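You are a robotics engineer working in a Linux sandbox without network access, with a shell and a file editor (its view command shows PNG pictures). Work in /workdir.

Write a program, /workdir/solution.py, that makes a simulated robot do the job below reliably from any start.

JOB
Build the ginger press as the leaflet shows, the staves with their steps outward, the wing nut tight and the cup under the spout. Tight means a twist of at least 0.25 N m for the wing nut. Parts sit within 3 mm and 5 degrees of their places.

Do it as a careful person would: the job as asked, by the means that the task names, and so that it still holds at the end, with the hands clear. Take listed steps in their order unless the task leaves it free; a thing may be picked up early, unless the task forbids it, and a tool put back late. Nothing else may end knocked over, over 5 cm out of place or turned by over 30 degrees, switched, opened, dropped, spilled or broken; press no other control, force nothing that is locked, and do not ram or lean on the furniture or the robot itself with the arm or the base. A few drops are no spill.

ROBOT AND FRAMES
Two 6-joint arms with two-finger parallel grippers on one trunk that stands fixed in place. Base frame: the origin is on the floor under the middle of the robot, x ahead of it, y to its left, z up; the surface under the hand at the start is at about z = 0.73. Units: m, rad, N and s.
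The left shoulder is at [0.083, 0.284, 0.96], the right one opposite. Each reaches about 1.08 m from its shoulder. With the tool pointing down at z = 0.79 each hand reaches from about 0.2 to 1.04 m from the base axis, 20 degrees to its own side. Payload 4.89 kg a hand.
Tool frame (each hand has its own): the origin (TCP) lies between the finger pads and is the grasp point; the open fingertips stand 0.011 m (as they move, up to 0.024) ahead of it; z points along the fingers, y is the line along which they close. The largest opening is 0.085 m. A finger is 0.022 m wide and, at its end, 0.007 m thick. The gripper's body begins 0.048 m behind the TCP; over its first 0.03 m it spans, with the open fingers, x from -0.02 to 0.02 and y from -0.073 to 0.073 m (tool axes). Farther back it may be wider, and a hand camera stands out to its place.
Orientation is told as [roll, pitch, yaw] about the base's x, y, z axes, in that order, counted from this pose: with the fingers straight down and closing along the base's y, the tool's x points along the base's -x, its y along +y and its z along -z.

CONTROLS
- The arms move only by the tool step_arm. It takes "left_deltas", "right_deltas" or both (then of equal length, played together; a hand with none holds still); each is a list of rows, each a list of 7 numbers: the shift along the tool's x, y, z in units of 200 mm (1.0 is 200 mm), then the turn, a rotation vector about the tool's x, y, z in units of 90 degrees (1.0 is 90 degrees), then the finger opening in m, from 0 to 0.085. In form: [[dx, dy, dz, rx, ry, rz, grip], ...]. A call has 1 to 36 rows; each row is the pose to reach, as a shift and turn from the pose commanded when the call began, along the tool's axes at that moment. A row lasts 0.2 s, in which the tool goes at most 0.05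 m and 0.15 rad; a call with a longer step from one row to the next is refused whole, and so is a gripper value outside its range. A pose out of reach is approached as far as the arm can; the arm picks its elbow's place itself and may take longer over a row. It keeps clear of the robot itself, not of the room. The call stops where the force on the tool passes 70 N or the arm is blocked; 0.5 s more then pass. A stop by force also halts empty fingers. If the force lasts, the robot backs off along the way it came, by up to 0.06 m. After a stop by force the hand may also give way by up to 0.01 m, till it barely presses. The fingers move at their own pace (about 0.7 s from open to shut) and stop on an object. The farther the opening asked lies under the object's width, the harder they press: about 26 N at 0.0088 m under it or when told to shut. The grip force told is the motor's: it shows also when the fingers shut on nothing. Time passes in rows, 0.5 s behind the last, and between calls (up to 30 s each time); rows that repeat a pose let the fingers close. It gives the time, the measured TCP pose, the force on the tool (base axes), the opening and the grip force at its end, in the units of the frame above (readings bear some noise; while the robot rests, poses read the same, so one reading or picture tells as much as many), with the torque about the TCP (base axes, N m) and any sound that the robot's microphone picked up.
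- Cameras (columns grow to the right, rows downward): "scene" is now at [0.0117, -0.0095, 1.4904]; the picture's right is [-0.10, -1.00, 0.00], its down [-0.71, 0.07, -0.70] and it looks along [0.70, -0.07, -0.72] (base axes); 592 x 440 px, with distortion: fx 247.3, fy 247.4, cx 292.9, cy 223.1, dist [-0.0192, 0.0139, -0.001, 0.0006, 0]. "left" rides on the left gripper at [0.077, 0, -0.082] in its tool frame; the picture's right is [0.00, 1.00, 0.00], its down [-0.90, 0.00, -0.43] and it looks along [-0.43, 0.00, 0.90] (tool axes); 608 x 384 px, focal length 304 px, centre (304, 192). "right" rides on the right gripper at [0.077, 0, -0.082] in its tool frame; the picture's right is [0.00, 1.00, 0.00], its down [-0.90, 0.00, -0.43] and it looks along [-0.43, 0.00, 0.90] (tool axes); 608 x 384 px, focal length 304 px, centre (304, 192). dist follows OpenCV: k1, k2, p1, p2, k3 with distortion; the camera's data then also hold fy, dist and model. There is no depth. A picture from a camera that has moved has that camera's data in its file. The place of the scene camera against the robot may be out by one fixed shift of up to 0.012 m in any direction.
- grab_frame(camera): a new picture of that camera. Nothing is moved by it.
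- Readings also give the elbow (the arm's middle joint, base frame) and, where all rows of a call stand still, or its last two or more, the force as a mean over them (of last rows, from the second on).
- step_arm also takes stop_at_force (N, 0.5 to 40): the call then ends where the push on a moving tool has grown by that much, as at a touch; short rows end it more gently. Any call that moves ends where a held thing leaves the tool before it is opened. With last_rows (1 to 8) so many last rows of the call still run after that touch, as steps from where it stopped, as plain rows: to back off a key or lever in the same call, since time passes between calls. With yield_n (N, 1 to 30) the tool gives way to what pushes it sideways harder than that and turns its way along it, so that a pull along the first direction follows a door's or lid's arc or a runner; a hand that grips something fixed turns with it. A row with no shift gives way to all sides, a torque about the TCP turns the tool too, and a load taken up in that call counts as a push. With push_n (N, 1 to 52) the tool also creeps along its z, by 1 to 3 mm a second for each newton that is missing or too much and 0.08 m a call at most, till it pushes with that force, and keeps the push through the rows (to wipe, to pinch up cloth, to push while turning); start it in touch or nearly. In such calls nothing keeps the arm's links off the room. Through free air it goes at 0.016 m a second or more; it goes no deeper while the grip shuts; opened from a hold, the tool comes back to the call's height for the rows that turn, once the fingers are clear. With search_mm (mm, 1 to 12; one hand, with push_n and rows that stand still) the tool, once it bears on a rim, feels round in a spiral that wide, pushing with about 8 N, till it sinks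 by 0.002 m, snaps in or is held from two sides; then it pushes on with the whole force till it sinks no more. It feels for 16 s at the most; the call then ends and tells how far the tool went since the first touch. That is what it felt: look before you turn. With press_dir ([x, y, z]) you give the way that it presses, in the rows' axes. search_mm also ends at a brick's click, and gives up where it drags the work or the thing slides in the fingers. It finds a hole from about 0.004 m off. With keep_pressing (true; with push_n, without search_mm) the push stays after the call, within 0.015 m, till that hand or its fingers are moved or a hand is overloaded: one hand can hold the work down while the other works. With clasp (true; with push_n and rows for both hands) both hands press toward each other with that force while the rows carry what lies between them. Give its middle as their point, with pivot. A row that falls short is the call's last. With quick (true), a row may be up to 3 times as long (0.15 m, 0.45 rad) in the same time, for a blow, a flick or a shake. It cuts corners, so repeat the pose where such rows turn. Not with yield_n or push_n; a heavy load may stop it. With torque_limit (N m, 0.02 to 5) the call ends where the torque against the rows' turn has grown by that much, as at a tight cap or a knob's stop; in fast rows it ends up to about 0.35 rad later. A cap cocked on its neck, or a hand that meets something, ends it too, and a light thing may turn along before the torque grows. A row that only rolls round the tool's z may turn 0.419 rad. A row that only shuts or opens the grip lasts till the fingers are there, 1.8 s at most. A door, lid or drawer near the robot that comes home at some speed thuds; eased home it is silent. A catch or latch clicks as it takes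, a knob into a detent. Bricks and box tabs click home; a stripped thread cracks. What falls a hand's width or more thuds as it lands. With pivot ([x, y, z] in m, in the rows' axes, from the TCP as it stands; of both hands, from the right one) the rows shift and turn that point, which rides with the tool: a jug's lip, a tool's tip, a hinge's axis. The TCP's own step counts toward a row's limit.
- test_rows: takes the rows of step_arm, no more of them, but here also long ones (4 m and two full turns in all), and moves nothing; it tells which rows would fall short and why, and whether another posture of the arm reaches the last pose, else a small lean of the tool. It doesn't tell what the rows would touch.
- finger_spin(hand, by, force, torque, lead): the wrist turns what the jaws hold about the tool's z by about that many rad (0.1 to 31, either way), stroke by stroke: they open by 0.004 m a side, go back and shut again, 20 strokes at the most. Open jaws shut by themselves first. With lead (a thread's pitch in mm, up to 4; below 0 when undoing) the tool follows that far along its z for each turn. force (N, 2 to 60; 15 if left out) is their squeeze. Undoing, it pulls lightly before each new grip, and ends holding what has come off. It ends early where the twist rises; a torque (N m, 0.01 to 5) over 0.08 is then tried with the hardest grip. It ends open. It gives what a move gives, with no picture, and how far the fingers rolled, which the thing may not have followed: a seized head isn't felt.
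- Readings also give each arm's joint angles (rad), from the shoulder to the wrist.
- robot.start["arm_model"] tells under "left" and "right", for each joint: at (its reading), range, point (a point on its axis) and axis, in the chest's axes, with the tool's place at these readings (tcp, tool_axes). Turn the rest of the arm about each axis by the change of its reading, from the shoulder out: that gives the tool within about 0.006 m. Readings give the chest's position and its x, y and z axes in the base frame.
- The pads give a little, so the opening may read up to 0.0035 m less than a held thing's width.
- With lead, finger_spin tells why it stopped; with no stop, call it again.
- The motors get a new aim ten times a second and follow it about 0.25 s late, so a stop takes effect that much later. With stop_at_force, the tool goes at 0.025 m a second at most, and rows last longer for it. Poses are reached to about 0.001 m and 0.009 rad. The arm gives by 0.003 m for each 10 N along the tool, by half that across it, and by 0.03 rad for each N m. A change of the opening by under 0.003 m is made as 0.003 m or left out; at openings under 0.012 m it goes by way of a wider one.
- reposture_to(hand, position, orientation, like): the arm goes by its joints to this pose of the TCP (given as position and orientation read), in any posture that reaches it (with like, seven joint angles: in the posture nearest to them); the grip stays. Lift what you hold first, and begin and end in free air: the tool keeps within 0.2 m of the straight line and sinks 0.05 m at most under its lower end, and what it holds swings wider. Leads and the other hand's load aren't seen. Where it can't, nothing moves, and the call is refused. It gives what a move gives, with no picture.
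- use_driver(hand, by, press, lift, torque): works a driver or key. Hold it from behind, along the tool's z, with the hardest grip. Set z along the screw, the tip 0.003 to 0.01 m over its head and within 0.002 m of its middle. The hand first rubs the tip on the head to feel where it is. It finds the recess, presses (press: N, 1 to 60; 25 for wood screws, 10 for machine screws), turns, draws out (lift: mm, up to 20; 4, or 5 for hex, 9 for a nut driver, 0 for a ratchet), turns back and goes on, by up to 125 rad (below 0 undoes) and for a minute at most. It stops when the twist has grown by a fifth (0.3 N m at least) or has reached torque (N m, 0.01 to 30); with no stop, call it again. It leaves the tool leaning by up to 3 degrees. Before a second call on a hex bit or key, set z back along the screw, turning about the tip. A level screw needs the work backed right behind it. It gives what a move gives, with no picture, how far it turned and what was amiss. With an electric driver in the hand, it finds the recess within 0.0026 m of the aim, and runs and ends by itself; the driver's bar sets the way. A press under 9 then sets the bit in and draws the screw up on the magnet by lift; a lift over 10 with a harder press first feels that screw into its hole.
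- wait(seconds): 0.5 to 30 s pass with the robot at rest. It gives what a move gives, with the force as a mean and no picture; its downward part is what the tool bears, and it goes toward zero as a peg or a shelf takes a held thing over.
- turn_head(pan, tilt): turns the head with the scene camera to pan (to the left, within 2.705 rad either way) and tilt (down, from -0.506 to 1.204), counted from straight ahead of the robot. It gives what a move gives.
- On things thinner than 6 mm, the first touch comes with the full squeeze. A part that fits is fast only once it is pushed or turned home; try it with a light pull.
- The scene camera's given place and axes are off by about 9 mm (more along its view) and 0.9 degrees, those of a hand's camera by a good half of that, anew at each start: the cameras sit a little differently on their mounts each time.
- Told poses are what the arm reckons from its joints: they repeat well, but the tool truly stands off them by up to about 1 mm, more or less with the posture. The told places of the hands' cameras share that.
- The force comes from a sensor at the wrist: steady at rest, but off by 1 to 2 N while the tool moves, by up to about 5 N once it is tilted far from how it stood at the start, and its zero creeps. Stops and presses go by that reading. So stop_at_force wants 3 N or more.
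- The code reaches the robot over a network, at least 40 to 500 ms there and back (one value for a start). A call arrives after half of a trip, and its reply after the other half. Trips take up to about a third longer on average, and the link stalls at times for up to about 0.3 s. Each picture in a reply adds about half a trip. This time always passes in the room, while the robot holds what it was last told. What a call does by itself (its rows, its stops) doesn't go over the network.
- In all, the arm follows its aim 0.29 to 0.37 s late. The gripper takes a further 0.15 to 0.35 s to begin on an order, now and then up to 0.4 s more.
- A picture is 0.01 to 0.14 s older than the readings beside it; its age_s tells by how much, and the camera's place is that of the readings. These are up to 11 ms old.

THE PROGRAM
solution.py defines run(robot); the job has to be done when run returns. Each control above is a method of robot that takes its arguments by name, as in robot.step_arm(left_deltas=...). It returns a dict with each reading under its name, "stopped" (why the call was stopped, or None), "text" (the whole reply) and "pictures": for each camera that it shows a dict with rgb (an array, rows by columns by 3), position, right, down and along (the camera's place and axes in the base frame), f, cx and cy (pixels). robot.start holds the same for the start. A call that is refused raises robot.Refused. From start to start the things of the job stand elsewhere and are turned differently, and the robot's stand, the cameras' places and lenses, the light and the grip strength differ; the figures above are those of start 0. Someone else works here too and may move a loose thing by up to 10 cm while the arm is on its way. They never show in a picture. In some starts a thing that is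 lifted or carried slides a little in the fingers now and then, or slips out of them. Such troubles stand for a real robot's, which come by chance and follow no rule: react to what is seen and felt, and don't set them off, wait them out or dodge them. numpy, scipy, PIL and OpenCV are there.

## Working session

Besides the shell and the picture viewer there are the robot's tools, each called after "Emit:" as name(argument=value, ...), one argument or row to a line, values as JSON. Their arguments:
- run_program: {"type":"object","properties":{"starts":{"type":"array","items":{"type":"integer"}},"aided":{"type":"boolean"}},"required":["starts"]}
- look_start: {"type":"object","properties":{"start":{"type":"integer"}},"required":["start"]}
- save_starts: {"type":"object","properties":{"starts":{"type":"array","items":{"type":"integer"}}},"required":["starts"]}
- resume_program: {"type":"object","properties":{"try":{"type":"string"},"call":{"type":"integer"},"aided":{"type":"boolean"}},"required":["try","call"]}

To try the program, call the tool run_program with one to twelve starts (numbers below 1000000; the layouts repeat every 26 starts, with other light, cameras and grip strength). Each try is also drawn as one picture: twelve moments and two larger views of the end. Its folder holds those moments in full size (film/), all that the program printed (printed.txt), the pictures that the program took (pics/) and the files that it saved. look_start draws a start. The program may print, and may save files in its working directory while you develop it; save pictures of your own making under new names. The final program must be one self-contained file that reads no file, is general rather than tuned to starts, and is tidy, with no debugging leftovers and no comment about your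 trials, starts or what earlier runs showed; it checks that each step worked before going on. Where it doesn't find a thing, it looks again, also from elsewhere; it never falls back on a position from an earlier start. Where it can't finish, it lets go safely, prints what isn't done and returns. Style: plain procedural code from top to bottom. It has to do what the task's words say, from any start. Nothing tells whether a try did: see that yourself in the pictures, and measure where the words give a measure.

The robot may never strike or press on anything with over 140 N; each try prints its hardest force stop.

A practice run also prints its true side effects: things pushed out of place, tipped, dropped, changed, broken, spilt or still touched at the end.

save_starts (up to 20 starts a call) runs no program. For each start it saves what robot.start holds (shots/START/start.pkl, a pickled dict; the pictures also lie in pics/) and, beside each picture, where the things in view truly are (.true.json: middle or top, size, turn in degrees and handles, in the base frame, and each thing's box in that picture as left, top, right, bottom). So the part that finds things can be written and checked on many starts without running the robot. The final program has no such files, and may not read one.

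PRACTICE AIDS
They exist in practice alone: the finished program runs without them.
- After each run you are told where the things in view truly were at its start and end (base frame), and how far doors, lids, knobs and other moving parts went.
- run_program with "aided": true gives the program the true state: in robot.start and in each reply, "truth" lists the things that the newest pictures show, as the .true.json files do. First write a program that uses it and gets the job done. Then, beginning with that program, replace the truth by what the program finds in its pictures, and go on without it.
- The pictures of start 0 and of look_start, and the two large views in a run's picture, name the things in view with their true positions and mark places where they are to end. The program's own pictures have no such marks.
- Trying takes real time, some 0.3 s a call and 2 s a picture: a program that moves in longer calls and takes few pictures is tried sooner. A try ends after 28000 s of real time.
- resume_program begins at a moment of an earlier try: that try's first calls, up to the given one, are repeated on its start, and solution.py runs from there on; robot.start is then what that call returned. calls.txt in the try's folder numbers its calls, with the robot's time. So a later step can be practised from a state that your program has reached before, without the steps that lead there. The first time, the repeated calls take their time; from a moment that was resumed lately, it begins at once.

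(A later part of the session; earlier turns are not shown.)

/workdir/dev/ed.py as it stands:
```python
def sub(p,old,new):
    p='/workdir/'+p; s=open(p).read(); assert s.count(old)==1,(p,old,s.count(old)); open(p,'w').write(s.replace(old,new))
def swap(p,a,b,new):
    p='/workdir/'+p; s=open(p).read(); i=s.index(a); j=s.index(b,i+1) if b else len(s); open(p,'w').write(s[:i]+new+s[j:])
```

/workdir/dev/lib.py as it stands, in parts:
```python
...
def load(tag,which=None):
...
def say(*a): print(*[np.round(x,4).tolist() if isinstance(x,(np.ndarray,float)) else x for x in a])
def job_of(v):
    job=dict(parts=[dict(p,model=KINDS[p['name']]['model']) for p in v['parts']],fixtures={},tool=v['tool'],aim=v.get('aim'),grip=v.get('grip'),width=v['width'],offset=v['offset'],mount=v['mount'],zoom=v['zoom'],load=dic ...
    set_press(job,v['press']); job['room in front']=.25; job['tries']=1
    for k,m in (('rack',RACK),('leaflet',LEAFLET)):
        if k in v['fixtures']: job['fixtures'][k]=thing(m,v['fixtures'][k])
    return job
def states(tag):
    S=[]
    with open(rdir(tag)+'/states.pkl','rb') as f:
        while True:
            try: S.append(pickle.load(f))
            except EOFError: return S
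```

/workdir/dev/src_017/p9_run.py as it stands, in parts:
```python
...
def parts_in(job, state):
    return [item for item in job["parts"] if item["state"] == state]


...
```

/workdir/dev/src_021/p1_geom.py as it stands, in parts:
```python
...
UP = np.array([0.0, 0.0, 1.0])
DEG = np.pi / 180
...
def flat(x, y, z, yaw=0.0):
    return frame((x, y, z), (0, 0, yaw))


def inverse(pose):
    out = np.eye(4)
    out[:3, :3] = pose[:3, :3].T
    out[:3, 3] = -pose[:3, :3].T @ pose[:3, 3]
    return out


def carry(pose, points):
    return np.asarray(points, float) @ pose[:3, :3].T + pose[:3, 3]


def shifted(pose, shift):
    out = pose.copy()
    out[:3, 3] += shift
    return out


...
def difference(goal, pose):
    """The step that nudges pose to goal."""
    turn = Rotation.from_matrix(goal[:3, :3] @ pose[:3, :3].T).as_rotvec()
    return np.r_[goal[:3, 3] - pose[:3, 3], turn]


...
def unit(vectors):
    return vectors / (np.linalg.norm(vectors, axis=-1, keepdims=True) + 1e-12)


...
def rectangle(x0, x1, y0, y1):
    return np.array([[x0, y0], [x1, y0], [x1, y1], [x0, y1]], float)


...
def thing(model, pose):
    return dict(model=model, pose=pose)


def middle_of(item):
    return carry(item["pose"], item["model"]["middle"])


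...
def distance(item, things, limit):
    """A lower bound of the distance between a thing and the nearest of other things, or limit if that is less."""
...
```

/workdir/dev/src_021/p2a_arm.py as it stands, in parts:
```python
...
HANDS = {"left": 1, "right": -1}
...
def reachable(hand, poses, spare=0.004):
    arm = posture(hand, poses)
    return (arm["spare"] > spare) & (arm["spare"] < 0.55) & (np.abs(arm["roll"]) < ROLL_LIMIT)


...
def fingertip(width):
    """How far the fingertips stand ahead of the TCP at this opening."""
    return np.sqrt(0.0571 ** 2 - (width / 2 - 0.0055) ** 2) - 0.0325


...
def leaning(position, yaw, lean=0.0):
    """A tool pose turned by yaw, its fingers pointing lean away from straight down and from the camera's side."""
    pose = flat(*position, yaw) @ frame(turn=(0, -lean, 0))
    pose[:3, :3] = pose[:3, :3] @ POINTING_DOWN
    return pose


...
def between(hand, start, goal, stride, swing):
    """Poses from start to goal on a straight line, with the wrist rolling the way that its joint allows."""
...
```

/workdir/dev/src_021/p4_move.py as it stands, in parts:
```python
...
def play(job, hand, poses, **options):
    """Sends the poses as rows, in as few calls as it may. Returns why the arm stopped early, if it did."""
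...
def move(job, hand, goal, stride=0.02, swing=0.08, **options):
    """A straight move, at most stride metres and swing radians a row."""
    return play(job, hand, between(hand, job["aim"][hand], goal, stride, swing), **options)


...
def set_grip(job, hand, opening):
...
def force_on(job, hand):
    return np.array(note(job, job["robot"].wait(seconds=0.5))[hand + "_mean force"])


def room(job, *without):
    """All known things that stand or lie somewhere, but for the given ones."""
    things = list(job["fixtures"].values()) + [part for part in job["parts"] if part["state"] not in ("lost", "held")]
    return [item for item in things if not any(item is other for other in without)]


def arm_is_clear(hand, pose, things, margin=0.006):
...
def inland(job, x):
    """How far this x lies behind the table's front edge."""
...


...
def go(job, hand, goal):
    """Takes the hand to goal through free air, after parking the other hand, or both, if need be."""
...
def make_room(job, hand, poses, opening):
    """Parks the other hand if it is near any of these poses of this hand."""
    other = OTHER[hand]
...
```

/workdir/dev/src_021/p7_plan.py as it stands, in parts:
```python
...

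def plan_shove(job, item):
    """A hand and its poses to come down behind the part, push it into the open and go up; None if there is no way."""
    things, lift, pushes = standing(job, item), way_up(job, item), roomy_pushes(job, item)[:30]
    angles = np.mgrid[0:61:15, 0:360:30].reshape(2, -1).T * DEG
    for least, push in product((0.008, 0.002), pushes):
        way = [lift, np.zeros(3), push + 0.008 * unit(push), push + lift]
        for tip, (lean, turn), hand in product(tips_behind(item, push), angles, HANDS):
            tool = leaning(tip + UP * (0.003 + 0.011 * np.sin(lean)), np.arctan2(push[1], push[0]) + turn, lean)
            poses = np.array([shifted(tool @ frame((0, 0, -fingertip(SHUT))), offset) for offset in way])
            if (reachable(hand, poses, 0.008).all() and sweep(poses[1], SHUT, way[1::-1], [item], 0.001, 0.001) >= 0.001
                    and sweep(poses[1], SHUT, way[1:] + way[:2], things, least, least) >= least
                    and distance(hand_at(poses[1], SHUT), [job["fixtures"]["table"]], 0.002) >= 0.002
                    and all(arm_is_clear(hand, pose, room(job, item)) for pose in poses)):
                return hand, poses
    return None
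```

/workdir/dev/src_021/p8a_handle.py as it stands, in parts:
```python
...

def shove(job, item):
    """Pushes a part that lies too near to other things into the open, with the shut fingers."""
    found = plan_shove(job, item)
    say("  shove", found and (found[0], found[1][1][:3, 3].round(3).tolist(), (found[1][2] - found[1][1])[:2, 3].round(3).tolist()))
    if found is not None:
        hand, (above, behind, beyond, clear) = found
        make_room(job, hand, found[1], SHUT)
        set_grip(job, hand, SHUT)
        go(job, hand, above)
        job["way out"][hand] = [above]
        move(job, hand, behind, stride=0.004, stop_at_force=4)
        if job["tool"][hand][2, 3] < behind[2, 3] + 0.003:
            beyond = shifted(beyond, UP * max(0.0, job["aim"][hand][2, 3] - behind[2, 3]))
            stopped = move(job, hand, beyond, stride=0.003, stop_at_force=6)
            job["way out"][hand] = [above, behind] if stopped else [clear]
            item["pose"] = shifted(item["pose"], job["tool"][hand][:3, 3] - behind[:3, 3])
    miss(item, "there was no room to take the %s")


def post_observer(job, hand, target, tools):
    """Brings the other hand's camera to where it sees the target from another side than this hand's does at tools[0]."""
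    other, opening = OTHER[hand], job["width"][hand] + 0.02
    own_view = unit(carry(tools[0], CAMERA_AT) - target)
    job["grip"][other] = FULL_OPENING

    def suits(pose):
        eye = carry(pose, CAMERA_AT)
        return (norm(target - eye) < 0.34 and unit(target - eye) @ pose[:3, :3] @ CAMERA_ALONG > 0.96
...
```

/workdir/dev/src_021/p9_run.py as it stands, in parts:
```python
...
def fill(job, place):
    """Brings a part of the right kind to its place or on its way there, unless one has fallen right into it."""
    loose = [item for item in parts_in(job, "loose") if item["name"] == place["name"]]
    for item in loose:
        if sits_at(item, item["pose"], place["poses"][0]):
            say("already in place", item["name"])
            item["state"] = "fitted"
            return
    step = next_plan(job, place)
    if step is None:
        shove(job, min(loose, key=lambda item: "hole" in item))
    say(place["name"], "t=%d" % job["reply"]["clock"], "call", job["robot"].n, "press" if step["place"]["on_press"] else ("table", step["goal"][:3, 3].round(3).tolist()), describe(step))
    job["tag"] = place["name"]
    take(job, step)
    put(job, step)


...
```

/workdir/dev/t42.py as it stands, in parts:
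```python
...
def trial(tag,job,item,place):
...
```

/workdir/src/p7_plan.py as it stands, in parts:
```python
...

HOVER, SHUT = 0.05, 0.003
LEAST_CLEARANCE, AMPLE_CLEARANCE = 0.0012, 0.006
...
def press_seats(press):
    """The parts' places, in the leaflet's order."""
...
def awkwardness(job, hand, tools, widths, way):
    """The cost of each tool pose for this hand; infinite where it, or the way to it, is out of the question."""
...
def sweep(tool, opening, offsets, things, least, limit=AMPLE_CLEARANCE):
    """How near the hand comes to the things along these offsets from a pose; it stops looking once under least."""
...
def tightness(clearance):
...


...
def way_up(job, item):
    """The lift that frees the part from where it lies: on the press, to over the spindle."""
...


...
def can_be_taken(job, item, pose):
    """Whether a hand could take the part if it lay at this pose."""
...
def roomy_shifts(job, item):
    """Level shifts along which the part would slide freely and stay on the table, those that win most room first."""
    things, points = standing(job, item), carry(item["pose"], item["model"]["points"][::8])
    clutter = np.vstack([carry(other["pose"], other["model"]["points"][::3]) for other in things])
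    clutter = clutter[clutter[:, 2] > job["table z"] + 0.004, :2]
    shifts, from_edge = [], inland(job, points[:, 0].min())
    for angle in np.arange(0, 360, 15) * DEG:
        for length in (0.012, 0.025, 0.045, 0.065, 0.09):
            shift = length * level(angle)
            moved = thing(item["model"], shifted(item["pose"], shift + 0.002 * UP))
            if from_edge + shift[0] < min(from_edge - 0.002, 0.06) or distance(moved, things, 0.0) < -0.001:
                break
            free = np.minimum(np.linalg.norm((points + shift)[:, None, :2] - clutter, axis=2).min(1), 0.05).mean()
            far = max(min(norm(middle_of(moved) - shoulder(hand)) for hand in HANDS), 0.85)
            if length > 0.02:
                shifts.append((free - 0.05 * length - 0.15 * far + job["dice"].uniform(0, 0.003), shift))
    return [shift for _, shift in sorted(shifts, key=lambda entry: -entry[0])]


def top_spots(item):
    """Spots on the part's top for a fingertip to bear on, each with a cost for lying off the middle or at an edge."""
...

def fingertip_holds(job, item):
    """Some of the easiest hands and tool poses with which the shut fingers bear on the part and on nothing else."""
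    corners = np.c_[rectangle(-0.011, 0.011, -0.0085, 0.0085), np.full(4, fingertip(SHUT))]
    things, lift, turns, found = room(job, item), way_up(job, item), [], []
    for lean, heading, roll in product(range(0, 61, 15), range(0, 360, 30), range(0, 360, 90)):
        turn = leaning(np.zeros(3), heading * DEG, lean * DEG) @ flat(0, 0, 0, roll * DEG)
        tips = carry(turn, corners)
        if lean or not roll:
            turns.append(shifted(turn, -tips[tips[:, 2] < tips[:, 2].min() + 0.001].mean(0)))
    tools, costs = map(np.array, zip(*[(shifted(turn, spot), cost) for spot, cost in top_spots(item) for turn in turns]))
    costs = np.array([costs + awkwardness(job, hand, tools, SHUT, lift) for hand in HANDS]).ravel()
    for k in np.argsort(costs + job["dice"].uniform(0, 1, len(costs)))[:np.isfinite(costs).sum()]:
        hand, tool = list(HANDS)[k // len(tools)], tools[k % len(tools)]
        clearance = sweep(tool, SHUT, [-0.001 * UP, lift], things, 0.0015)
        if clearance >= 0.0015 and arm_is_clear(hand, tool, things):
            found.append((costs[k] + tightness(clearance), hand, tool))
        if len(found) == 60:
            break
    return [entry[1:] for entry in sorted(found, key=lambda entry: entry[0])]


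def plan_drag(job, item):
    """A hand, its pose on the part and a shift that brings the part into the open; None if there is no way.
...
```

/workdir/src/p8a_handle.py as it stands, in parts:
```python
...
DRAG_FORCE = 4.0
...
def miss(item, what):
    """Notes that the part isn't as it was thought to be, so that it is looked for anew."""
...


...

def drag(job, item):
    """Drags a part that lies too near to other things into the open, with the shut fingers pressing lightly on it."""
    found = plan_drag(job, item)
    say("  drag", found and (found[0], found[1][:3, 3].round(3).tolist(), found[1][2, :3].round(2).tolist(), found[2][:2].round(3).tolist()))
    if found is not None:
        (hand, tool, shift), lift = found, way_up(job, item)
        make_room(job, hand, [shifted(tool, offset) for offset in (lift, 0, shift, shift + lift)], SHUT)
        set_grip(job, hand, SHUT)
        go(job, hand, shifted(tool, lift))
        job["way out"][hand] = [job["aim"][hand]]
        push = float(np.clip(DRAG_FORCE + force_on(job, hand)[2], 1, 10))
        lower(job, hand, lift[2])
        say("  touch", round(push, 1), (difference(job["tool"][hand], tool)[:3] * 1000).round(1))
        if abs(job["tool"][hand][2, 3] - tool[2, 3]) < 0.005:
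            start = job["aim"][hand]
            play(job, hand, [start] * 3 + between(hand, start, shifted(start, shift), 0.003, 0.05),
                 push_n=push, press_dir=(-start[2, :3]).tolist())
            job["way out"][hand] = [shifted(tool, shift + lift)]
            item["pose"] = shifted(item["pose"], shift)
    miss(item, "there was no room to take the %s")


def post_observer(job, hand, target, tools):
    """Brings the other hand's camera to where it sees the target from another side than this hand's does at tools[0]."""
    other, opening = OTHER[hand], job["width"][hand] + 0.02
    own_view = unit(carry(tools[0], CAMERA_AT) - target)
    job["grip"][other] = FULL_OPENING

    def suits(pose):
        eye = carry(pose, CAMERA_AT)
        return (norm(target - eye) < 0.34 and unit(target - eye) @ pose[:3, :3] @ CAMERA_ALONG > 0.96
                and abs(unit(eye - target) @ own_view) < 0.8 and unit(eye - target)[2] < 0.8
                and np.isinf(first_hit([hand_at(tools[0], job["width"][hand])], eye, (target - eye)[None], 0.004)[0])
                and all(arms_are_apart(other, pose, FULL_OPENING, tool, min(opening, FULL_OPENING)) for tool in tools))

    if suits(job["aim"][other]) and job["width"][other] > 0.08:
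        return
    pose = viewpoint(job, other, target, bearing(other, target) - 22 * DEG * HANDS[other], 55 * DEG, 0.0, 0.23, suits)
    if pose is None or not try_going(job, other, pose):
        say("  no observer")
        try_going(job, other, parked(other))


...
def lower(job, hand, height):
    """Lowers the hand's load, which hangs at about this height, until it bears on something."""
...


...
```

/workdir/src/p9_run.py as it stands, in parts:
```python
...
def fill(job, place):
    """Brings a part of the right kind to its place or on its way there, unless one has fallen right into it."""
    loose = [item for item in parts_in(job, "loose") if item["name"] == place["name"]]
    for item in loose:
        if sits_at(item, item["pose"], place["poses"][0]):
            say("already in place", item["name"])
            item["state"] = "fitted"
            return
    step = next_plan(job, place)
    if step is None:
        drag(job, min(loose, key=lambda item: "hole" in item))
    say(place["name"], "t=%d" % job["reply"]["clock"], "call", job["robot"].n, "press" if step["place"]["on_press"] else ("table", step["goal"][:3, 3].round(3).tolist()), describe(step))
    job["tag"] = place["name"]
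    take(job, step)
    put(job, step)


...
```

```bash
cd /workdir && cat src/p2b_parts.py; cat dev/t41.py dev/t42.py dev/t45.py dev/t47.py dev/mkcases.py dev/ed.py
```

```text
# ---------------------------------------------------------------- the press and its parts

# The press's frame lies at the middle of the slotted disc's top, with the spout along its -y.
TABLE_BELOW_DISC = 0.080
SLOT_CIRCLE, SLOT_DEPTH, DISC_RADIUS = 0.038, 0.014, 0.0505
SPINDLE_TOP, NUT_START, NUT_HOME = 0.1095, 0.1063, 0.0955
CUP_REST = np.array([0.0, -0.0993, -0.072])
SPINDLE = body(prism(circle(0.0057, sides=16), 0, SPINDLE_TOP))
PRESS = body(box(-0.07, 0.07, -0.135, 0.075, -0.08, -0.072, step=0.006),
             prism(circle(0.034, sides=12), -0.072, -0.02, step=0.006),
             prism(circle(0.066), -0.02, -0.003, step=0.006), prism(circle(DISC_RADIUS), -0.003, 0, step=0.006),
             box(-0.012, 0.012, -0.087, -0.06, -0.018, -0.006, step=0.003),
             *[box(0.0255, 0.029, -0.0075, 0.0075, 0, 0.004, pose=flat(*CUP_REST, angle * DEG), step=0.006)
               for angle in range(0, 181, 30)])
RACK = body(box(-0.052, 0.052, -0.108, 0.108, 0, 0.0195, step=0.003))
RACK_HOLES = [flat(x, 0.042 * row, 0.005) for x in (-0.0275, 0.0275) for row in range(-2, 3)]
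RACK_COLOUR = (46, 22, 0.25)
LEAFLET = body(box(0, 0.003, -0.212, 0.212, 0, 0.298, pose=frame(turn=(0, 26 * DEG, 0)), step=0.006))
TABLE = body(box(-1, 1, -1.2, 1.2, -0.05, 0, step=3))
# Parts are looked for this far to each side of the press; the arms keep off what stands beyond the table's ends.
HALF_TABLE = 0.63
BOUND = body(box(-1, 1, 0.8, 1.2, 0, 1.5, step=3))


def ring(outer, inner, z0, z1, sharp=True):
    return prism(circle(outer), z0, z1, circle(inner, sides=16), step=0.002, sharp=sharp)


def stave(**options):
    return [box(-0.0055, 0.0055, -0.00825, 0.00825, 0, 0.058, **options),
            box(-0.0055, 0.0011, -0.00825, 0.00825, 0.058, 0.078, **options)]


def wing(side):
    outline = np.array([(0.010, 0.003), (0.0287, 0.012), (0.0285, 0.029), (0.019, 0.030), (0.010, 0.019)])
    return prism(outline * (side, 1), -0.0035, 0.0035, pose=frame(turn=(np.pi / 2, 0, 0)))


def rests(model, *turns):
    """Ways to lie on a level top: the model turned by these (roll, pitch) angles in degrees, round its middle."""
    poses = []
    for turn in turns:
        pose = frame(turn=Rotation.from_euler("xy", turn, degrees=True).as_rotvec()) @ frame(-model["middle"])
        poses.append(shifted(pose, -UP * carry(pose, model["edges"][:, :3])[:, 2].min()))
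    return poses


def kind(solids, colour, turns, grips, *ways, tipped=()):
    """A kind of part.

    colour: hue, its tolerance and the least saturation. turns: in how many turns about its axis it is the same
    (ROUND for any). grips: point, closing direction, width and cost of each place to hold it. ways: other ways to lie.
    tipped: ways to set it down from which it falls upright.
    """
    model = body(*solids)
    return dict(model=model, colour=colour, turns=turns, grips=grips, rests=rests(model, (0, 0), *ways),
                tipped=rests(model, *tipped))


def across(width, heights, x=0.0, y=0.0, axis=(0, 1, 0), cost=0.0):
    """Grips at several heights, the best first."""
    return [((x, y, z), axis, width, cost + 0.35 * rank) for rank, z in enumerate(heights)]


def by_faces(height, cost):
    """The grip on the underside and the top, for a part that doesn't stand on them."""
    return [((0, 0, height / 2), (0, 0, 1), height, cost)]


def off_centre(width, z, axis, offsets, cost):
    """Grips beside the part's axis, with which leaning fingers stay clear of the table when it lies on its side."""
    return [((offset * axis[1], offset * axis[0], z), axis, width, cost + 150 * abs(offset)) for offset in offsets]


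def hoop(outer, inner, ear):
    solids = [prism(circle(outer, sides=48), 0, 0.014, circle(inner, sides=48), step=0.003),
              box(outer - 0.002, ear, -0.0045, 0.0045, 0, 0.014), box(-ear, 0.002 - outer, -0.0045, 0.0045, 0, 0.014)]
    grips = across(0.009, (0.006, 0.009), ear - 0.004) + across(0.009, (0.006, 0.009), ear - 0.007)
    for angle in np.arange(30, 151, 15) * DEG:
        outward = level(angle)
        grips.append((outward * (outer + inner - 0.002) / 2 + 0.008 * UP, outward, 0.0067, 0.6))
    return kind(solids, None, 2, grips)


ROUND, ALONG_X = 24, (1, 0, 0)
STAVE_HEAD = (0.066, 0.069, 0.072, 0.075)
KINDS = {
    "puck": kind([ring(0.0262, 0.008, 0, 0.0198, False), ring(0.028, 0.009, 0.0022, 0.0176, False)], (75, 11, 0.2), ROUND,
                 across(0.0575, (0.008, 0.011)) + across(0.0575, (0.014,), cost=1.8) + by_faces(0.0198, 1.5),
                 (90, 0), tipped=[(45, 0)]),
    "stave": kind(stave(), (54, 16, 0.24), 1,
                  across(0.0165, STAVE_HEAD, -0.0022) + across(0.0066, STAVE_HEAD, -0.0022, axis=ALONG_X)
                  + off_centre(0.0165, 0.042, (0, 1, 0), (0, 0.003, -0.003), 1.5)
                  + off_centre(0.011, 0.042, ALONG_X, (0, 0.003, -0.003), 1.5)
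                  + across(0.0165, (0.05, 0.034, 0.024, 0.01), cost=2.0) + across(0.011, (0.05, 0.034, 0.024, 0.01), axis=ALONG_X, cost=2.0)
                  + by_faces(0.078, 3.0), (90, 0), (-90, 0), (0, 90), (0, -90)),
    "wide hoop": hoop(0.0503, 0.0457, 0.067),
    "narrow hoop": hoop(0.0456, 0.0409, 0.062),
    "plate": kind([ring(0.0304, 0.0064, 0, 0.011), ring(0.017, 0.0064, 0.011, 0.0275)], (56, 12, 0.25), ROUND,
                  across(0.034, (0.019, 0.022, 0.0245)) + across(0.0608, (0.0055, 0.008), cost=0.5) + by_faces(0.0275, 2.0),
                  (180, 0), (129, 0), tipped=[(35, 0), (58, 0)]),
    "block": kind([box(-0.025, 0.025, -0.014, 0.014, 0, 0.016, hole=circle(0.0065, sides=16))], (38, 14, 0.22), 2,
                  across(0.028, (0.007, 0.01, 0.012)) + across(0.05, (0.007, 0.01, 0.012), axis=ALONG_X, cost=0.3)
                  + by_faces(0.016, 1.5), (90, 0), (0, 90), tipped=[(40, 0)]),
    "washer": kind([ring(0.014, 0.0066, 0, 0.011)], (67, 14, 0.3), ROUND,
                   across(0.028, (0.0055, 0.007, 0.0085)) + by_faces(0.011, 1.5), (90, 0), tipped=[(45, 0)]),
    "wing nut": kind([ring(0.012, 0.006, 0, 0.02), wing(1), wing(-1)], (2, 14, 0.45), 2,
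                     across(0.024, (0.012, 0.015)) + across(0.0574, (0.019, 0.023), axis=ALONG_X, cost=0.2)
                     + off_centre(0.0574, 0.016, ALONG_X, (0.003, -0.003), 0.4)
                     + by_faces(0.022, 1.5), (90, 0), (180, 0)),
    "cup": kind([ring(0.024, 0.0224, 0.0015, 0.0433, False), prism(circle(0.023), 0, 0.0015)], (-29, 16, 0.2), ROUND,
                across(0.048, (0.026, 0.033)) + by_faces(0.044, 2.0), (90, 0), (180, 0), tipped=[(30, 0)]),
}


def part(name, pose):
    """A part's record. Its state is lost, loose, held, placed or fitted."""
    return dict(name=name, model=KINDS[name]["model"], pose=pose, state="loose")


@lru_cache(maxsize=None)
def filling(name):
    """Points spread through the part, counted from its middle."""
    model = KINDS[name]["model"]
    points = np.random.default_rng(0).uniform(model["low"], model["high"], (4000, 3))
    return points[gap(model["solids"], points) < 0][:250] - model["middle"]


@lru_cache(maxsize=None)
def lookalikes(name):
    """The different quarter turns about its middle after which the part fills much the same space."""
    model, swaps = KINDS[name]["model"], [np.eye(4)]

    def share(swap):
        return np.mean(gap(model["solids"], carry(swap, filling(name) + model["middle"])) < 0.0005)

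    for turn in Rotation.create_group("O").as_rotvec():
        swap = frame(model["middle"], turn) @ frame(-model["middle"])
        if share(swap) > 0.45 and all(share(inverse(other) @ swap) < 0.98 for other in swaps):
            swaps.append(swap)
    return swaps
# Monte Carlo: parts dropped near obstacles; can the planner get at them?
exec(open('/workdir/dev/lib.py').read())
rng=np.random.default_rng(int(sys.argv[1])); N=int(sys.argv[2])
tags=[d.split('/')[-1] for d in sorted(glob.glob('/workdir/runs/02[01]_start*'))]
S={t:states(t) for t in tags}
for it in range(N):
    tag=tags[rng.integers(len(tags))]; s=S[tag][rng.integers(len(S[tag]))]
    job=job_of(s); job['bare spots']=s['bare']; done=len(parts_in(job,'fitted')); place=press_seats(job['press'])[done]; name=place['name']
    cands=[p for p in parts_in(job,'loose') if p['name']==name]
    if not cands: continue
    item=cands[rng.integers(len(cands))]; item.pop('hole',None)
    job['parts']=[p for p in job['parts'] if p is item or p['name']!=name or p['state']!='loose'] if rng.random()<.5 else job['parts']
    things=standing(job,item); R=KINDS[name]['rests']
    for _ in range(5000):
        c=job['press'][:3,3]+(rng.uniform(-.18,.14),rng.uniform(-.22,.3),0); z=job['table z']+rng.choice([0,0,0,.008,.0195])
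        pose=flat(c[0],c[1],z,rng.uniform(0,6.3))@R[rng.integers(len(R)) if rng.random()<.6 else 0]; t=thing(item['model'],pose)
        if z>job['table z']:
            hit=first_hit(things,np.array([c[0],c[1],z+.035]),-UP[None])[0]
            if abs(hit-.035)>.001: continue
        d=distance(thing(item['model'],shifted(pose,UP*.0005)),things,.02)
        if 0<d<.008: break
    item['pose']=pose; log=[]; t0=time.time(); p0=carry(inverse(job['press']),middle_of(item))
    for k in range(5):
        st=plan(job,item,[place]) if tilt_of(item['pose'])<1 else None
        st=st or set_down(job,item,0.)
        if st: log.append('ok %.1f'%st['cost']); break
        d=plan_drag(job,item)
        if d is None: log.append('DEAD'); break
        log.append('drag %s lean%d %s'%(d[0][0],np.arccos(-d[1][2,2].clip(-1,1))/DEG+.5,d[2][:2].round(3).tolist())); item['pose']=shifted(item['pose'],d[2])
        if item['pose'][2,3]>job['table z'] and distance(item,things,.002)>=.002: item['pose']=shifted(item['pose'],UP*(job['table z']-carry(item['pose'],item['model']['points'])[:,2].min()))
    else: log.append('LOOP')
    print(it,tag[4:],name,(p0*1000).round().astype(int).tolist(),'tilt%d'%(tilt_of(pose)/DEG+.5),log,'%ds'%(time.time()-t0),flush=True)
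exec(open('/workdir/dev/lib.py').read())
def trial(tag,job,item,place):
    log=[]; t0=time.time()
    for k in range(4):
        st=next_plan(job,place)
        if st: log.append('ok %.1f'%st['cost']); break
        d=plan_drag(job,item)
        if d is None: log.append('DEAD'); break
        log.append('drag %s lean%d at %s %s'%(d[0][0],np.arccos(-d[1][2,2].clip(-1,1))/DEG+.5,(carry(d[1],(0,0,fingertip(SHUT)))-middle_of(item)).round(3).tolist(),d[2][:2].round(3).tolist())); item['pose']=shifted(item['pose'],d[2])
    print(tag,item['name'],log,'%ds'%(time.time()-t0),flush=True)
for tag,n in (('021_start22',32),('021_start22',40),('021_start23',94),('021_start34',109)):
    v=load(tag,[n])[0]; job=job_of(v); job['bare spots']=states(tag)[-1]['bare']; place=press_seats(job['press'])[len(parts_in(job,'fitted'))]
    item=[p for p in job['parts'] if p['name']==place['name'] and p['state']!='fitted'][0]; item['state']='loose'; print(middle_of(item).round(3))
    trial(tag,job,item,place)
for tag in ('019_start0','019_start7'):
    S=states(tag); s=S[0]; job=job_of(s); job['bare spots']=s['bare']; seats=press_seats(job['press'])
    for pl in seats[:17]:
        p=[p for p in parts_in(job,'loose') if p['name']==pl['name']][0]; p.update(state='fitted',pose=pl['poses'][0]); p.pop('hole',None)
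    item=[p for p in job['parts'] if p['name']=='wing nut'][0]; print((carry(inverse(job['press']),middle_of(item))*1000).round()); trial(tag,job,item,seats[17])
# search_round on stored views
exec(open('/workdir/dev/lib.py').read())
def case(tag,ns,name,spot=None,goal=False,force=False):
    V=load(tag,ns); job=job_of(V[0]); item=[p for p in job['parts'] if p['name']==name and (force or p['state']=='lost')][0]; item['state']='lost'
    spot=np.array([*middle_of(item)[:2],job['table z']+.02]); t=time.time(); print('--',tag,name,len(V))
    search_round(job,V,item,spot,.22,[]); print('   %ds'%(time.time()-t))
    return [pic(v,[visible_edges(v,item,standing(job,item))[1]],sc=2,crop=(*project(v,middle_of(item)[None])[0],180,180)) for v in V[:2]] if item['state']=='loose' else []
C=eval(sys.argv[1]); ims=[]
for c in C: ims+=case(*c)
if ims: sheet(ims,4,sys.argv[2] if len(sys.argv)>2 else 'a')
# regression of carved_guesses: distance of the best guess from the reference.  t47.py part/parts [hard]
exec(open('/workdir/dev/lib.py').read())
if os.path.exists('/tmp/over.py'): exec(open('/tmp/over.py').read())
say=lambda *a:None
C=pickle.load(open('/workdir/dev/cases.pkl','rb')); a,b=map(int,sys.argv[1].split('/')); mode=sys.argv[2]
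X=[]
for c in C:
    if c['name'] in('plate','block','washer','wing nut') and c['hard'] and norm(c['ref'][:2]-(.86,0))<.2: X+=[dict(c,name=n,k=None,ref=None) for n in('narrow hoop','wide hoop')]
C=[c for c in C if c['hard'] or 'hoop' in c['name']] if mode=='hard' else X if mode=='pseudo' else C
for c in C[a::b]:
    V=load(c['tag'],c['ns'][:4]); job=job_of(V[0]); item=job['parts'][c['k']] if c['k'] is not None else [p for p in job['parts'] if p['name']==c['name']][0]
    ref=middle_of(item) if c['ref'] is None else c['ref']; item['state']='lost'; item.pop('goal',None); spot=np.array([*middle_of(item)[:2],job['table z']+.02]); t=time.time()
    if norm((ref-spot)[:2])>.17: continue
    got=[]; _id=identify
    def identify(job,views,item,guesses): r=_id(job,views,item,guesses); got.append((r,guesses)); return r
    search_round(job,V,item,spot,.22,[]); identify=_id; (pose,s),G=got[0]
    err=lambda P:norm(carry(P,item['model']['middle'])-ref)*1000
    print(c['tag'],c['name'],len(V),'guesses',len(G),'near %.0f'%min([999]+[err(g) for g in G]),'sure %.2f'%s,'err %.0f'%(err(pose) if pose is not None else 999),'%ds'%(time.time()-t),'' if pose is not None and err(pose)<6 and s>.55 else 'WRONG' if s>.55 else 'MISS',flush=True)
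# collects drop episodes: views after a loss + the pose found in the end
exec(open('/workdir/dev/lib.py').read())
C=[]
for d in sorted(glob.glob('/workdir/runs/02[0-9]_start*')+glob.glob('/workdir/runs/03[0-9]_start*')):
    V=[]
    try:
        with open(d+'/views.pkl','rb') as f:
            while True: v=pickle.load(f); v.pop('rgb'); V.append(v)
    except (EOFError,FileNotFoundError): pass
    tag=d.split('/')[-1]
    for i in range(1,len(V)):
        for k,p in enumerate(V[i]['parts']):
            if p['state']=='lost' and p['pose'] is not None and V[i-1]['parts'][k]['state']!='lost':
                j=i
                while j<len(V) and V[j]['parts'][k]['state']=='lost': j+=1
                if j+3<len(V) and V[j+3]['parts'][k]['state'] in('loose','held','fitted'):
                    ref=V[j+3]['parts'][k]['pose']
                    C.append(dict(tag=tag,k=k,name=p['name'],ns=list(range(i,min(j,i+6))) if j-i>=3 else list(range(i,j+3)),ref=carry(ref,KINDS[p['name']]['model']['middle']),hard=j-i>=3))
C+=[dict(tag='024_start28',k=None,name='wide hoop',ns=[102,103,104,105,106,107],ref=np.array([.834,-.047,.852]),hard=True),dict(tag='024_start27',k=None,name='wide hoop',ns=[85,86,87,88,89,90],ref=np.array([.881,-.056,.817]),hard=True),dict(tag='024_start36',k=None,name='washer',ns=list(range(153,159)),ref=np.array([.861,-.072,.744]),hard=True)]
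pickle.dump(C,open('/workdir/dev/cases.pkl','wb'))
import collections; print(len(C),collections.Counter((c['name'],c['hard']) for c in C))
def sub(p,old,new):
    p='/workdir/'+p; s=open(p).read(); assert s.count(old)==1,(p,old,s.count(old)); open(p,'w').write(s.replace(old,new))
def swap(p,a,b,new):
    p='/workdir/'+p; s=open(p).read(); i=s.index(a); j=s.index(b,i+1) if b else len(s); open(p,'w').write(s[:i]+new+s[j:])
```

```bash
cd /workdir && cat src/p3_fit.py dev/lib.py
```

```text
# ---------------------------------------------------------------- fitting models to pictures

def camera_of(picture):
    camera = frame(picture["position"])
    camera[:3, :3] = Rotation.from_matrix(np.c_[picture["right"], picture["down"], picture["along"]]).as_matrix()
    return camera


def project(view, points):
    local = carry(inverse(view["camera"]), points)
    return local[:, :2] / np.maximum(local[:, 2:], 1e-3) * view["f"] + view["centre"]


def rays_through(view, pixels):
    pixels = np.atleast_2d(pixels)
    return np.c_[(pixels - view["centre"]) / view["f"], np.ones(len(pixels))] @ view["camera"][:3, :3].T


def on_level(view, pixels, z):
    """Where the pixels' rays meet the height z."""
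    eye, rays = view["camera"][:3, 3], rays_through(view, pixels)
    return eye + rays * ((z - eye[2]) / np.minimum(rays[:, 2], -1e-3))[:, None]


def sample(image, pixels):
    grid = np.asarray(pixels, np.float32).reshape(len(pixels), -1, 2)
    values = cv2.remap(image, grid[..., 0], grid[..., 1], cv2.INTER_LINEAR, borderMode=cv2.BORDER_REPLICATE)
    return values.reshape(np.shape(pixels)[:-1] + image.shape[2:])


def in_sight(view, points, blockers):
    """Which of the points lie in the picture with nothing in front of them."""
    eye, pixels = view["camera"][:3, 3], project(view, points)
    height, width = view["rgb"].shape[:2]
    inside = np.all((pixels > 5) & (pixels < [width - 6, height - 6]), axis=1)
    inside &= (points - eye) @ view["camera"][:3, 2] > 0.03
    return inside & (first_hit(view["hands"], eye, points - eye, 0.001) > 0.98) & (
        first_hit(blockers, eye, points - eye, 0.0005) > 0.985)


def picture_normals(view, points, tangents):
    along = unit(project(view, points + 1e-4 * tangents) - project(view, points))
    return np.c_[-along[:, 1], along[:, 0]]


def find_edges(image, pixels, normals, reach, falling=False):
    """The offset along each normal of the best edge within reach pixels, and a weight from 0 to 1 for its contrast."""
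    offsets = np.arange(-round(2 * reach) - 3, round(2 * reach) + 4) / 2
    lines = pixels[:, None] + offsets[None, :, None] * normals[:, None]
    across = np.c_[-normals[:, 1], normals[:, 0]][:, None]
    profile = sum(sample(image, lines + k * across) for k in (-1, 0, 1)).reshape(len(pixels), len(offsets), -1) / 3
    change, offsets = (profile[:, 2:] - profile[:, :-2]) / (profile.mean(1, keepdims=True) + 0.08), offsets[1:-1]
    slope = np.maximum(-change[..., 0], 0) if falling else np.sqrt((change ** 2).mean(2))
    best = 1 + np.argmax(slope[:, 1:-1] * np.exp(-0.5 * (offsets[1:-1] / reach) ** 2), axis=1)
    before, peak, after = (slope[np.arange(len(pixels)), best + k] for k in (-1, 0, 1))
    true_peak = (peak >= before) & (peak >= after)
    fine = 0.25 * (before - after) / np.minimum(before - 2 * peak + after, -1e-6)
    return offsets[best] + fine * true_peak, np.clip(peak / 0.1 - 0.5, 0, 1) * true_peak


def solve(misfit, weights, spread, start, scale):
    """Robust least squares: the parameters that make misfit small, with a prior of the given spread round zero."""
    x = np.array(start, float)
    errors = misfit(x)
    slopes = np.array([(misfit(x + 1e-6 * axis) - errors) / 1e-6 for axis in np.eye(len(x))]).T
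    prior = np.diag((2 * scale / np.asarray(spread, float)) ** 2)
    for _ in range(6):
        errors = misfit(x)
        weighted = slopes.T * (weights / (1 + (errors / scale) ** 2))
        x = x - np.linalg.solve(weighted @ slopes + prior, weighted @ errors + prior @ x)
    return x


def colour_mask(view, colour):
    """How much each pixel has this colour, from 0 to 1, with the greys of the picture taken as neutral."""
    if "hue" not in view:
        rgb = cv2.GaussianBlur(view["rgb"], (0, 0), 0.8)
        dull = (np.ptp(rgb, axis=2) < 0.3 * rgb.max(2)) & (rgb.max(2) > 0.5 * np.percentile(rgb, 80))
        rgb = rgb / np.median(rgb[dull] if dull.any() else rgb.reshape(-1, 3), 0)
        warm, yellow = rgb[..., 0] - rgb[..., 1], rgb[..., 1] - rgb[..., 2]
        view.update(hue=np.arctan2(yellow, warm) / DEG, saturation=np.hypot(warm, yellow) / (rgb.mean(2) + 0.25))
    hue, tolerance, least = colour
    return np.float32(np.clip((tolerance - np.abs(wrap(view["hue"] - hue, 360))) / 6 + 0.5, 0, 1)
                      * np.clip(2 * view["saturation"] / least - 1.2, 0, 1))


def visible_edges(view, item, blockers):
    """The thing's edge points in plain sight: their rows, pixels, normals in the picture and which lie on its outline.

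    On the outline the normal points away from the thing.
    """
    edges, pose, eye = item["model"]["edges"], item["pose"], view["camera"][:3, 3]
    towards = unit(carry(inverse(pose), eye) - edges[:, :3])
    first, second = dot(edges[:, 6:9], towards), dot(edges[:, 9:12], towards)
    rows = np.flatnonzero((first * second < 0) | ((np.minimum(first, second) > 0.12) & (edges[:, 12] > 0)))
    points = carry(pose, edges[rows, :3])
    seen = (first_hit([item], eye, points - eye, -0.0002) > 0.999) & in_sight(view, points, blockers)
    rows, points = rows[seen], points[seen]
    pixels, normals = project(view, points), picture_normals(view, points, edges[rows, 3:6] @ pose[:3, :3].T)
    behind, ahead = (np.isfinite(first_hit([item], eye, rays_through(view, pixels + way * normals))) for way in (-1.5, 1.5))
    normals[ahead & ~behind] *= -1
    return rows, pixels, normals, ahead != behind


def match_edges(view, item, reach, blockers, mask=None):
    """Pairs the thing's edge points with edges in the picture: the points, their targets, normals and weights.

    With a mask of the thing's colour only its outline is paired, with the mask's border.
    """
    rows, pixels, normals, outline = visible_edges(view, item, blockers)
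    if mask is not None:
        rows, pixels, normals, outline = rows[outline], pixels[outline], normals[outline], outline[outline]
    if not len(rows):
        return np.zeros((0, 3)), pixels, normals, np.zeros(0)
    offsets, weights = find_edges(view["light"] if mask is None else mask, pixels, normals, reach, mask is not None)
    return item["model"]["edges"][rows, :3], pixels + offsets[:, None] * normals, normals, weights * np.where(outline, 1, 0.6)


def fit_pose(views, item, blockers, spread, colour=None, axes=None, reaches=(7, 4, 2.5, 1.5)):
    """Fits the thing's pose to the pictures. Gives the thing at that pose and the share of its edges that were found.

    spread tells how far it may plausibly be shifted and turned, in the given axes (by default upright, at its middle).
    """
    axes = frame(middle_of(item)) if axes is None else axes
    inside = inverse(axes) @ item["pose"]
    masks = [colour and colour_mask(view, colour) for view in views]
    nearness = [max(1.0, 0.22 / norm(middle_of(item) - view["camera"][:3, 3])) for view in views]

    def posed(x):
        return dict(item, pose=axes @ frame(x[:3], x[3:]) @ inside)

    def misfit(x):
        pose = posed(x)["pose"]
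        return np.concatenate([dot(project(view, carry(pose, points)) - targets, normals) / near
                               for view, near, (points, targets, normals, _) in zip(views, nearness, matches)])

    x, share = np.zeros(6), 0.0
    for reach in reaches:
        matches = [match_edges(view, posed(x), reach * near, blockers, mask if reach > 3 else None)
                   for view, near, mask in zip(views, nearness, masks)]
        weights = np.concatenate([match[3] for match in matches])
        if len(weights) < 12:
            return item, 0.0
        x = solve(misfit, weights, spread, x, max(0.4, reach / 4))
        share = np.mean(np.minimum(weights / 0.6, 1) * (np.abs(misfit(x)) < 0.7))
    return posed(x), float(share)


def window(view, item, blockers, mask):
    """Rays round the thing's place, the mask's values there, and how far each ray gets before something else hides it."""
    eye, middle = view["camera"][:3, 3], middle_of(item)
    size = 1.3 * item["model"]["radius"] * view["f"] / max((middle - eye) @ view["camera"][:3, 2], 0.04)
    pixels = project(view, middle[None]) + size * np.mgrid[-1:1:36j, -1:1:36j].reshape(2, -1).T
    rays = rays_through(view, pixels)
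    hidden = np.minimum(first_hit(view["hands"], eye, rays, 0.002), first_hit(blockers, eye, rays, 0.002))
    hidden[np.any((pixels < 0) | (pixels > np.array(mask.shape[::-1]) - 1), axis=1)] = 0
    return rays, sample(mask, pixels), hidden


def overlap(view, item, rays, values, hidden):
    """How well the thing's outline and the coloured patch agree, from 0 to 1, and the share of the thing in sight."""
    depth = first_hit([item], view["camera"][:3, 3], rays)
    seen = depth < hidden + 0.003
    stray = values[np.isinf(depth) & np.isinf(hidden)].sum()
    return values[seen].sum() / (seen.sum() + stray + 1), seen.sum() / (np.isfinite(depth).sum() + 1)


def evidence(views, item, blockers, colour):
    """The overlap over several pictures, each counted by how much of the thing it shows."""
    scores = np.array([overlap(view, item, *window(view, item, blockers, colour_mask(view, colour))) for view in views])
    return float(scores[:, 0] @ scores[:, 1] ** 2 / ((scores[:, 1] ** 2).sum() + 0.05))
import time,pickle,glob,sys,json,os
exec(''.join(open(f).read() for f in sorted(glob.glob('/workdir/src/p*.py'))))
def rdir(tag): return sorted(glob.glob(f'/workdir/runs/*{tag}'))[-1]
def load(tag,which=None):
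    out=[]
    with open(rdir(tag)+'/views.pkl','rb') as f:
        while True:
            try: v=pickle.load(f)
            except EOFError: break
            if which is None or v['n'] in which or v['tag'] in which:
                rgb=cv2.imdecode(v['rgb'],1).astype(np.float32); v['rgb']=rgb; v['light']=(rgb/max(np.percentile(rgb,70),1))**2.2
                v['hands']=[hand_at(v['tool'][s],v['width'][s]) for s in HANDS]; out.append(v)
    return out
def pic(v,pts=(),sc=1,crop=None,text=None,rot=True,gamma=.75):
    im=(255*(v['rgb'][...,::-1]/255.)**gamma).astype(np.uint8); o=np.zeros(2)
    if crop is not None:
        cx,cy,w,h=crop; cx=round(cx); cy=round(cy); im=cv2.getRectSubPix(np.ascontiguousarray(im),(w,h),(cx-.5,cy-.5)); o=np.array([cx-w/2,cy-h/2])
    im=cv2.resize(im,None,fx=sc,fy=sc,interpolation=cv2.INTER_CUBIC if sc>1 else cv2.INTER_AREA)
    for k,P in enumerate(pts):
        for u in np.asarray(P).reshape(-1,2)-o: cv2.circle(im,(int(((u[0]+.5)*sc-.5)*16),int(((u[1]+.5)*sc-.5)*16)),12,[(0,255,0),(255,255,0),(0,0,255),(255,0,255)][k%4],-1,cv2.LINE_AA,4)
    if rot: im=np.ascontiguousarray(im[::-1,::-1])
    cv2.putText(im,str(text if text is not None else f"{v['n']} {v['hand'][0]} {v['tag']}"),(4,15),0,.5,(0,255,255),1,cv2.LINE_AA); return im
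def sheet(ims,cols,out='a'):
    ims=list(ims)
    while len(ims)%cols: ims.append(ims[0]*0)
    cv2.imwrite(f'/workdir/view/{out}.png',np.vstack([np.hstack(ims[i:i+cols]) for i in range(0,len(ims),cols)]))
NAMES={'stave':'stave','wide hoop':'wide hoop','narrow hoop':'narrow hoop','puck of grated ginger':'puck','pressing plate':'plate','pressing block':'block','thrust ring':'washer','juice cup':'cup','wing nut':'wing nut'}
def truth(s):
    T={}
    for cam in ('scene','left','right'):
        for t in json.load(open(f'/workdir/shots/{s%26}/pics/000_{cam}.true.json'))['things']: T[(t['name'],tuple(np.round(t['centre'],3)))]=t
    return list(T.values())
def say(*a): print(*[np.round(x,4).tolist() if isinstance(x,(np.ndarray,float)) else x for x in a])
def job_of(v):
    job=dict(parts=[dict(p,model=KINDS[p['name']]['model']) for p in v['parts']],fixtures={},tool=v['tool'],aim=v.get('aim'),grip=v.get('grip'),width=v['width'],offset=v['offset'],mount=v['mount'],zoom=v['zoom'],load=dict.fromkeys(HANDS),dice=np.random.default_rng(0))
    set_press(job,v['press']); job['room in front']=.25; job['tries']=1
    for k,m in (('rack',RACK),('leaflet',LEAFLET)):
        if k in v['fixtures']: job['fixtures'][k]=thing(m,v['fixtures'][k])
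    return job
def states(tag):
    S=[]
    with open(rdir(tag)+'/states.pkl','rb') as f:
        while True:
            try: S.append(pickle.load(f))
            except EOFError: return S
```

```bash
cd /workdir && cp -r src dev/src_024b && cat > /tmp/e1.py <<'EOF'
exec(open('/workdir/dev/ed.py').read())
sub('src/p7_plan.py','''    shifts, from_edge = [], inland(job, points[:, 0].min())
''','''    shifts, from_edge = [], inland(job, points[:, 0].min())
    wedged = distance(thing(item["model"], shifted(item["pose"], 0.002 * UP)), things, 0.0)
''')
sub('src/p7_plan.py','distance(moved, things, 0.0) < -0.001:','distance(moved, things, 0.0) < wedged - 0.001:')
swap('src/p7_plan.py','def fingertip_holds(',None,'''def rear_spots(item, ahead):
    """Spots just behind the part and over its underside for a fingertip to push from, each with a cost for lying aside."""
    side, middle = np.cross(UP, ahead), middle_of(item)
    points, spots = carry(item["pose"], item["model"]["points"]) - middle, []
    for aside in (0, 0.6 * (points @ side).max(), 0.6 * (points @ side).min()):
        strip = points[np.abs(points @ side - aside) < 0.012]
        spot = middle + aside * side + ((strip @ ahead).min() - RUN_UP) * ahead + (strip[:, 2].min() + 0.003) * UP
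        spots.append((spot, 100 * abs(aside)))
    return spots


def fingertip_holds(job, item, ahead):
    """Some of the easiest hands and tool poses with which the shut fingers press on the part in this direction alone."""
    corners = np.c_[rectangle(-0.011, 0.011, -0.0085, 0.0085), np.full(4, fingertip(SHUT))]
    things, lift, turns, found = room(job, item), way_up(job, item), [], []
    for lean, heading, roll in product(range(0, 61, 15), range(0, 360, 30), range(0, 360, 90)):
        turn = leaning(np.zeros(3), np.arctan2(ahead[1], ahead[0]) + heading * DEG, lean * DEG) @ flat(0, 0, 0, roll * DEG)
        tips = carry(turn, corners)
        leading = tips[tips @ ahead > (tips @ ahead).max() - 0.001]
        if lean or not roll:
            turns.append((shifted(turn, -np.r_[leading.mean(0)[:2], tips[:, 2].min()]), 0.7 * (len(leading) < 2)))
    spots = top_spots(item) if ahead[2] else rear_spots(item, ahead)
    tools, costs = map(np.array, zip(*[(shifted(turn, spot), cost + more) for spot, cost in spots for turn, more in turns]))
    costs = np.array([costs + awkwardness(job, hand, tools, SHUT, lift) for hand in HANDS]).ravel()
    for k in np.argsort(costs + job["dice"].uniform(0, 1, len(costs)))[:np.isfinite(costs).sum()]:
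        hand, tool = list(HANDS)[k // len(tools)], tools[k % len(tools)]
        clearance = sweep(tool, SHUT, [-0.001 * UP, lift], things, 0.0015)
        if (clearance >= 0.0015 and arm_is_clear(hand, tool, things)
                and sweep(tool, SHUT, [-0.003 * ahead * bool(ahead[2]), lift], [item], 0.001, 0.001) >= 0.001):
            found.append((costs[k] + tightness(clearance), hand, tool))
        if len(found) == 40:
            break
    return [entry[1:] for entry in sorted(found, key=lambda entry: entry[0])]


def plan_shove(job, item):
    """A way to push the part into the open, or to drag it there from above; None if there is none.

    Gives the hand, its first pose, its shift and whether it is a drag. A shift after which the part can be taken is preferred.
    """
    things, lift, shifts, known, shoves = room(job, item), way_up(job, item), roomy_shifts(job, item), {}, []
    for drags in (False, True) if job["tries"] % 3 else (True, False):
        enough = len(shoves) + 20
        for shift in shifts:
            ahead = -UP if drags else unit(shift).round(6)
            if tuple(ahead) not in known:
                known[tuple(ahead)] = fingertip_holds(job, item, ahead)
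            travel = shift + RUN_UP * ahead * (not drags)
            way = [share * travel for share in (1, 0.75, 0.5, 0.25)] + [travel + lift, travel]
            for hand, tool in known[tuple(ahead)]:
                if (reachable(hand, np.array([shifted(tool, offset) for offset in way]), 0.007).all()
                        and sweep(tool, SHUT, way, things, 0.0015, 0.0015) >= 0.0015
                        and arm_is_clear(hand, shifted(tool, travel), things)):
                    shoves.append((hand, tool, travel, drags))
                    if can_be_taken(job, item, shifted(item["pose"], shift)):
                        return shoves[-1]
                    break
            if len(shoves) == enough:
                break
    return shoves[0] if shoves else None
''')
sub('src/p7_plan.py','HOVER, SHUT = 0.05, 0.003','HOVER, SHUT, RUN_UP = 0.05, 0.003, 0.006')
swap('src/p8a_handle.py','def drag(job','def post_observer','''def shove(job, item):
    """Brings a part that lies too near to other things into the open, with the shut fingers behind it or lightly on it."""
    found = plan_shove(job, item)
    say("  shove", found and (found[0], found[1][:3, 3].round(3).tolist(), found[1][2, :3].round(2).tolist(), found[2][:2].round(3).tolist(), found[3]))
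    if found is not None:
        (hand, tool, travel, drags), lift = found, way_up(job, item)
        make_room(job, hand, [shifted(tool, offset) for offset in (lift, 0, travel, travel + lift)], SHUT)
        set_grip(job, hand, SHUT)
        go(job, hand, shifted(tool, lift))
        job["way out"][hand] = [job["aim"][hand]]
        if drags:
            push = float(np.clip(DRAG_FORCE + force_on(job, hand)[2], 1, 10))
            how = dict(push_n=push, press_dir=(-tool[2, :3]).tolist())
            lower(job, hand, lift[2])
        else:
            how = dict(stop_at_force=6)
            move(job, hand, tool, stride=0.004, stop_at_force=4)
        start = job["aim"][hand]
        say("  touch", how, (difference(job["tool"][hand], tool)[:3] * 1000).round(1))
        if abs(start[2, 3] - tool[2, 3]) < 0.004:
            stopped = play(job, hand, [start] * 3 * drags + between(hand, start, shifted(start, travel), 0.003, 0.05), **how)
            job["way out"][hand] = [shifted(start, lift), start] if stopped else [shifted(start, travel + lift)]
            item["pose"] = shifted(item["pose"], job["tool"][hand][:3, 3] - start[:3, 3])
    miss(item, "there was no room to take the %s")


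''')
sub('src/p9_run.py','        drag(job, min','        shove(job, min')
for f in ('dev/t41.py','dev/t42.py'):
    s=open('/workdir/'+f).read().replace('plan_drag(','plan_shove(').replace("'drag %s","('drag' if d[3] else 'push')+' %s"); open('/workdir/'+f,'w').write(s)
EOF
python3 /tmp/e1.py && cat >> dev/t42.py <<'EOF'
V=load('024_start29'); v=V[-1]; job=job_of(v); job['bare spots']=states('024_start29')[-1]['bare']; place=press_seats(job['press'])[len(parts_in(job,'fitted'))]
item=[p for p in job['parts'] if p['name']=='stave' and p['state']!='fitted' and 'hole' not in p][0]; item['state']='loose'; print(carry(inverse(job['press']),middle_of(item)).round(3)); trial('024_start29',job,item,place)
EOF
export OMP_NUM_THREADS=1; (timeout 550 python3 dev/t41.py 1 40 > /tmp/mc1.txt 2>&1 &) ; timeout 550 python3 dev/t42.py; cat /tmp/mc1.txt
```

```text
[ 0.947 -0.127  0.749]
021_start22 puck ['drag r lean30 at [0.013, -0.02, 0.014] [0.078, -0.045]', 'ok 1.6'] 51s
[ 0.987 -0.078  0.74 ]
021_start22 puck ['drag r lean30 at [-0.002, 0.003, 0.013] [0.033, -0.056]', 'ok 2.6'] 21s
[0.773 0.158 0.738]
021_start23 stave ['ok 6.3'] 0s
[0.807 0.259 0.736]
021_start34 stave ['drag l lean15 at [0.007, -0.006, 0.008] [-0.023, -0.039]', 'ok 5.9'] 7s
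[128. -40. -68.]
019_start0 wing nut ['push l lean30 at [0.025, 0.02, -0.003] [-0.0, -0.031]', 'ok 2.4'] 9s
[ 97. -31. -67.]
019_start7 wing nut ['drag r lean60 at [-0.007, 0.006, 0.02] [0.033, -0.056]', 'ok 3.9'] 54s
[-0.017 -0.106 -0.063]
024_start29 stave ['ok 4.8'] 1s
0 start5 wide hoop [-119, 197, -53] tilt0 ['ok 1.6'] 4s
1 start16 wing nut [-61, 28, -57] tilt0 ['push l lean30 [-0.068, -0.068]', 'ok 0.5'] 29s
2 start13 stave [57, 118, -74] tilt90 ['ok 5.4'] 3s
3 start23 wide hoop [84, -188, -73] tilt0 ['ok 2.0'] 1s
4 start12 block [-40, 109, -72] tilt0 ['ok 1.3'] 0s
5 start34 puck [99, -150, -52] tilt90 ['ok 8.4'] 6s
6 start31 puck [-40, 233, -70] tilt0 ['ok 2.9'] 3s
7 start19 narrow hoop [-62, 230, -53] tilt0 ['ok 0.7'] 0s
8 start34 stave [-179, -109, -75] tilt90 ['ok 7.1'] 0s
9 start9 stave [81, -107, -41] tilt0 ['ok 3.1'] 1s
10 start8 puck [92, 150, -70] tilt0 ['drag l lean0 [-0.006, 0.024]', 'drag l lean0 [0.013, -0.022]', 'drag l lean0 [-0.012, 0.022]', 'drag l lean0 [0.006, -0.024]', 'drag l lean0 [0.0, 0.025]', 'LOOP'] 84s
11 start16 cup [-79, 154, -39] tilt0 ['ok 0.9'] 0s
```

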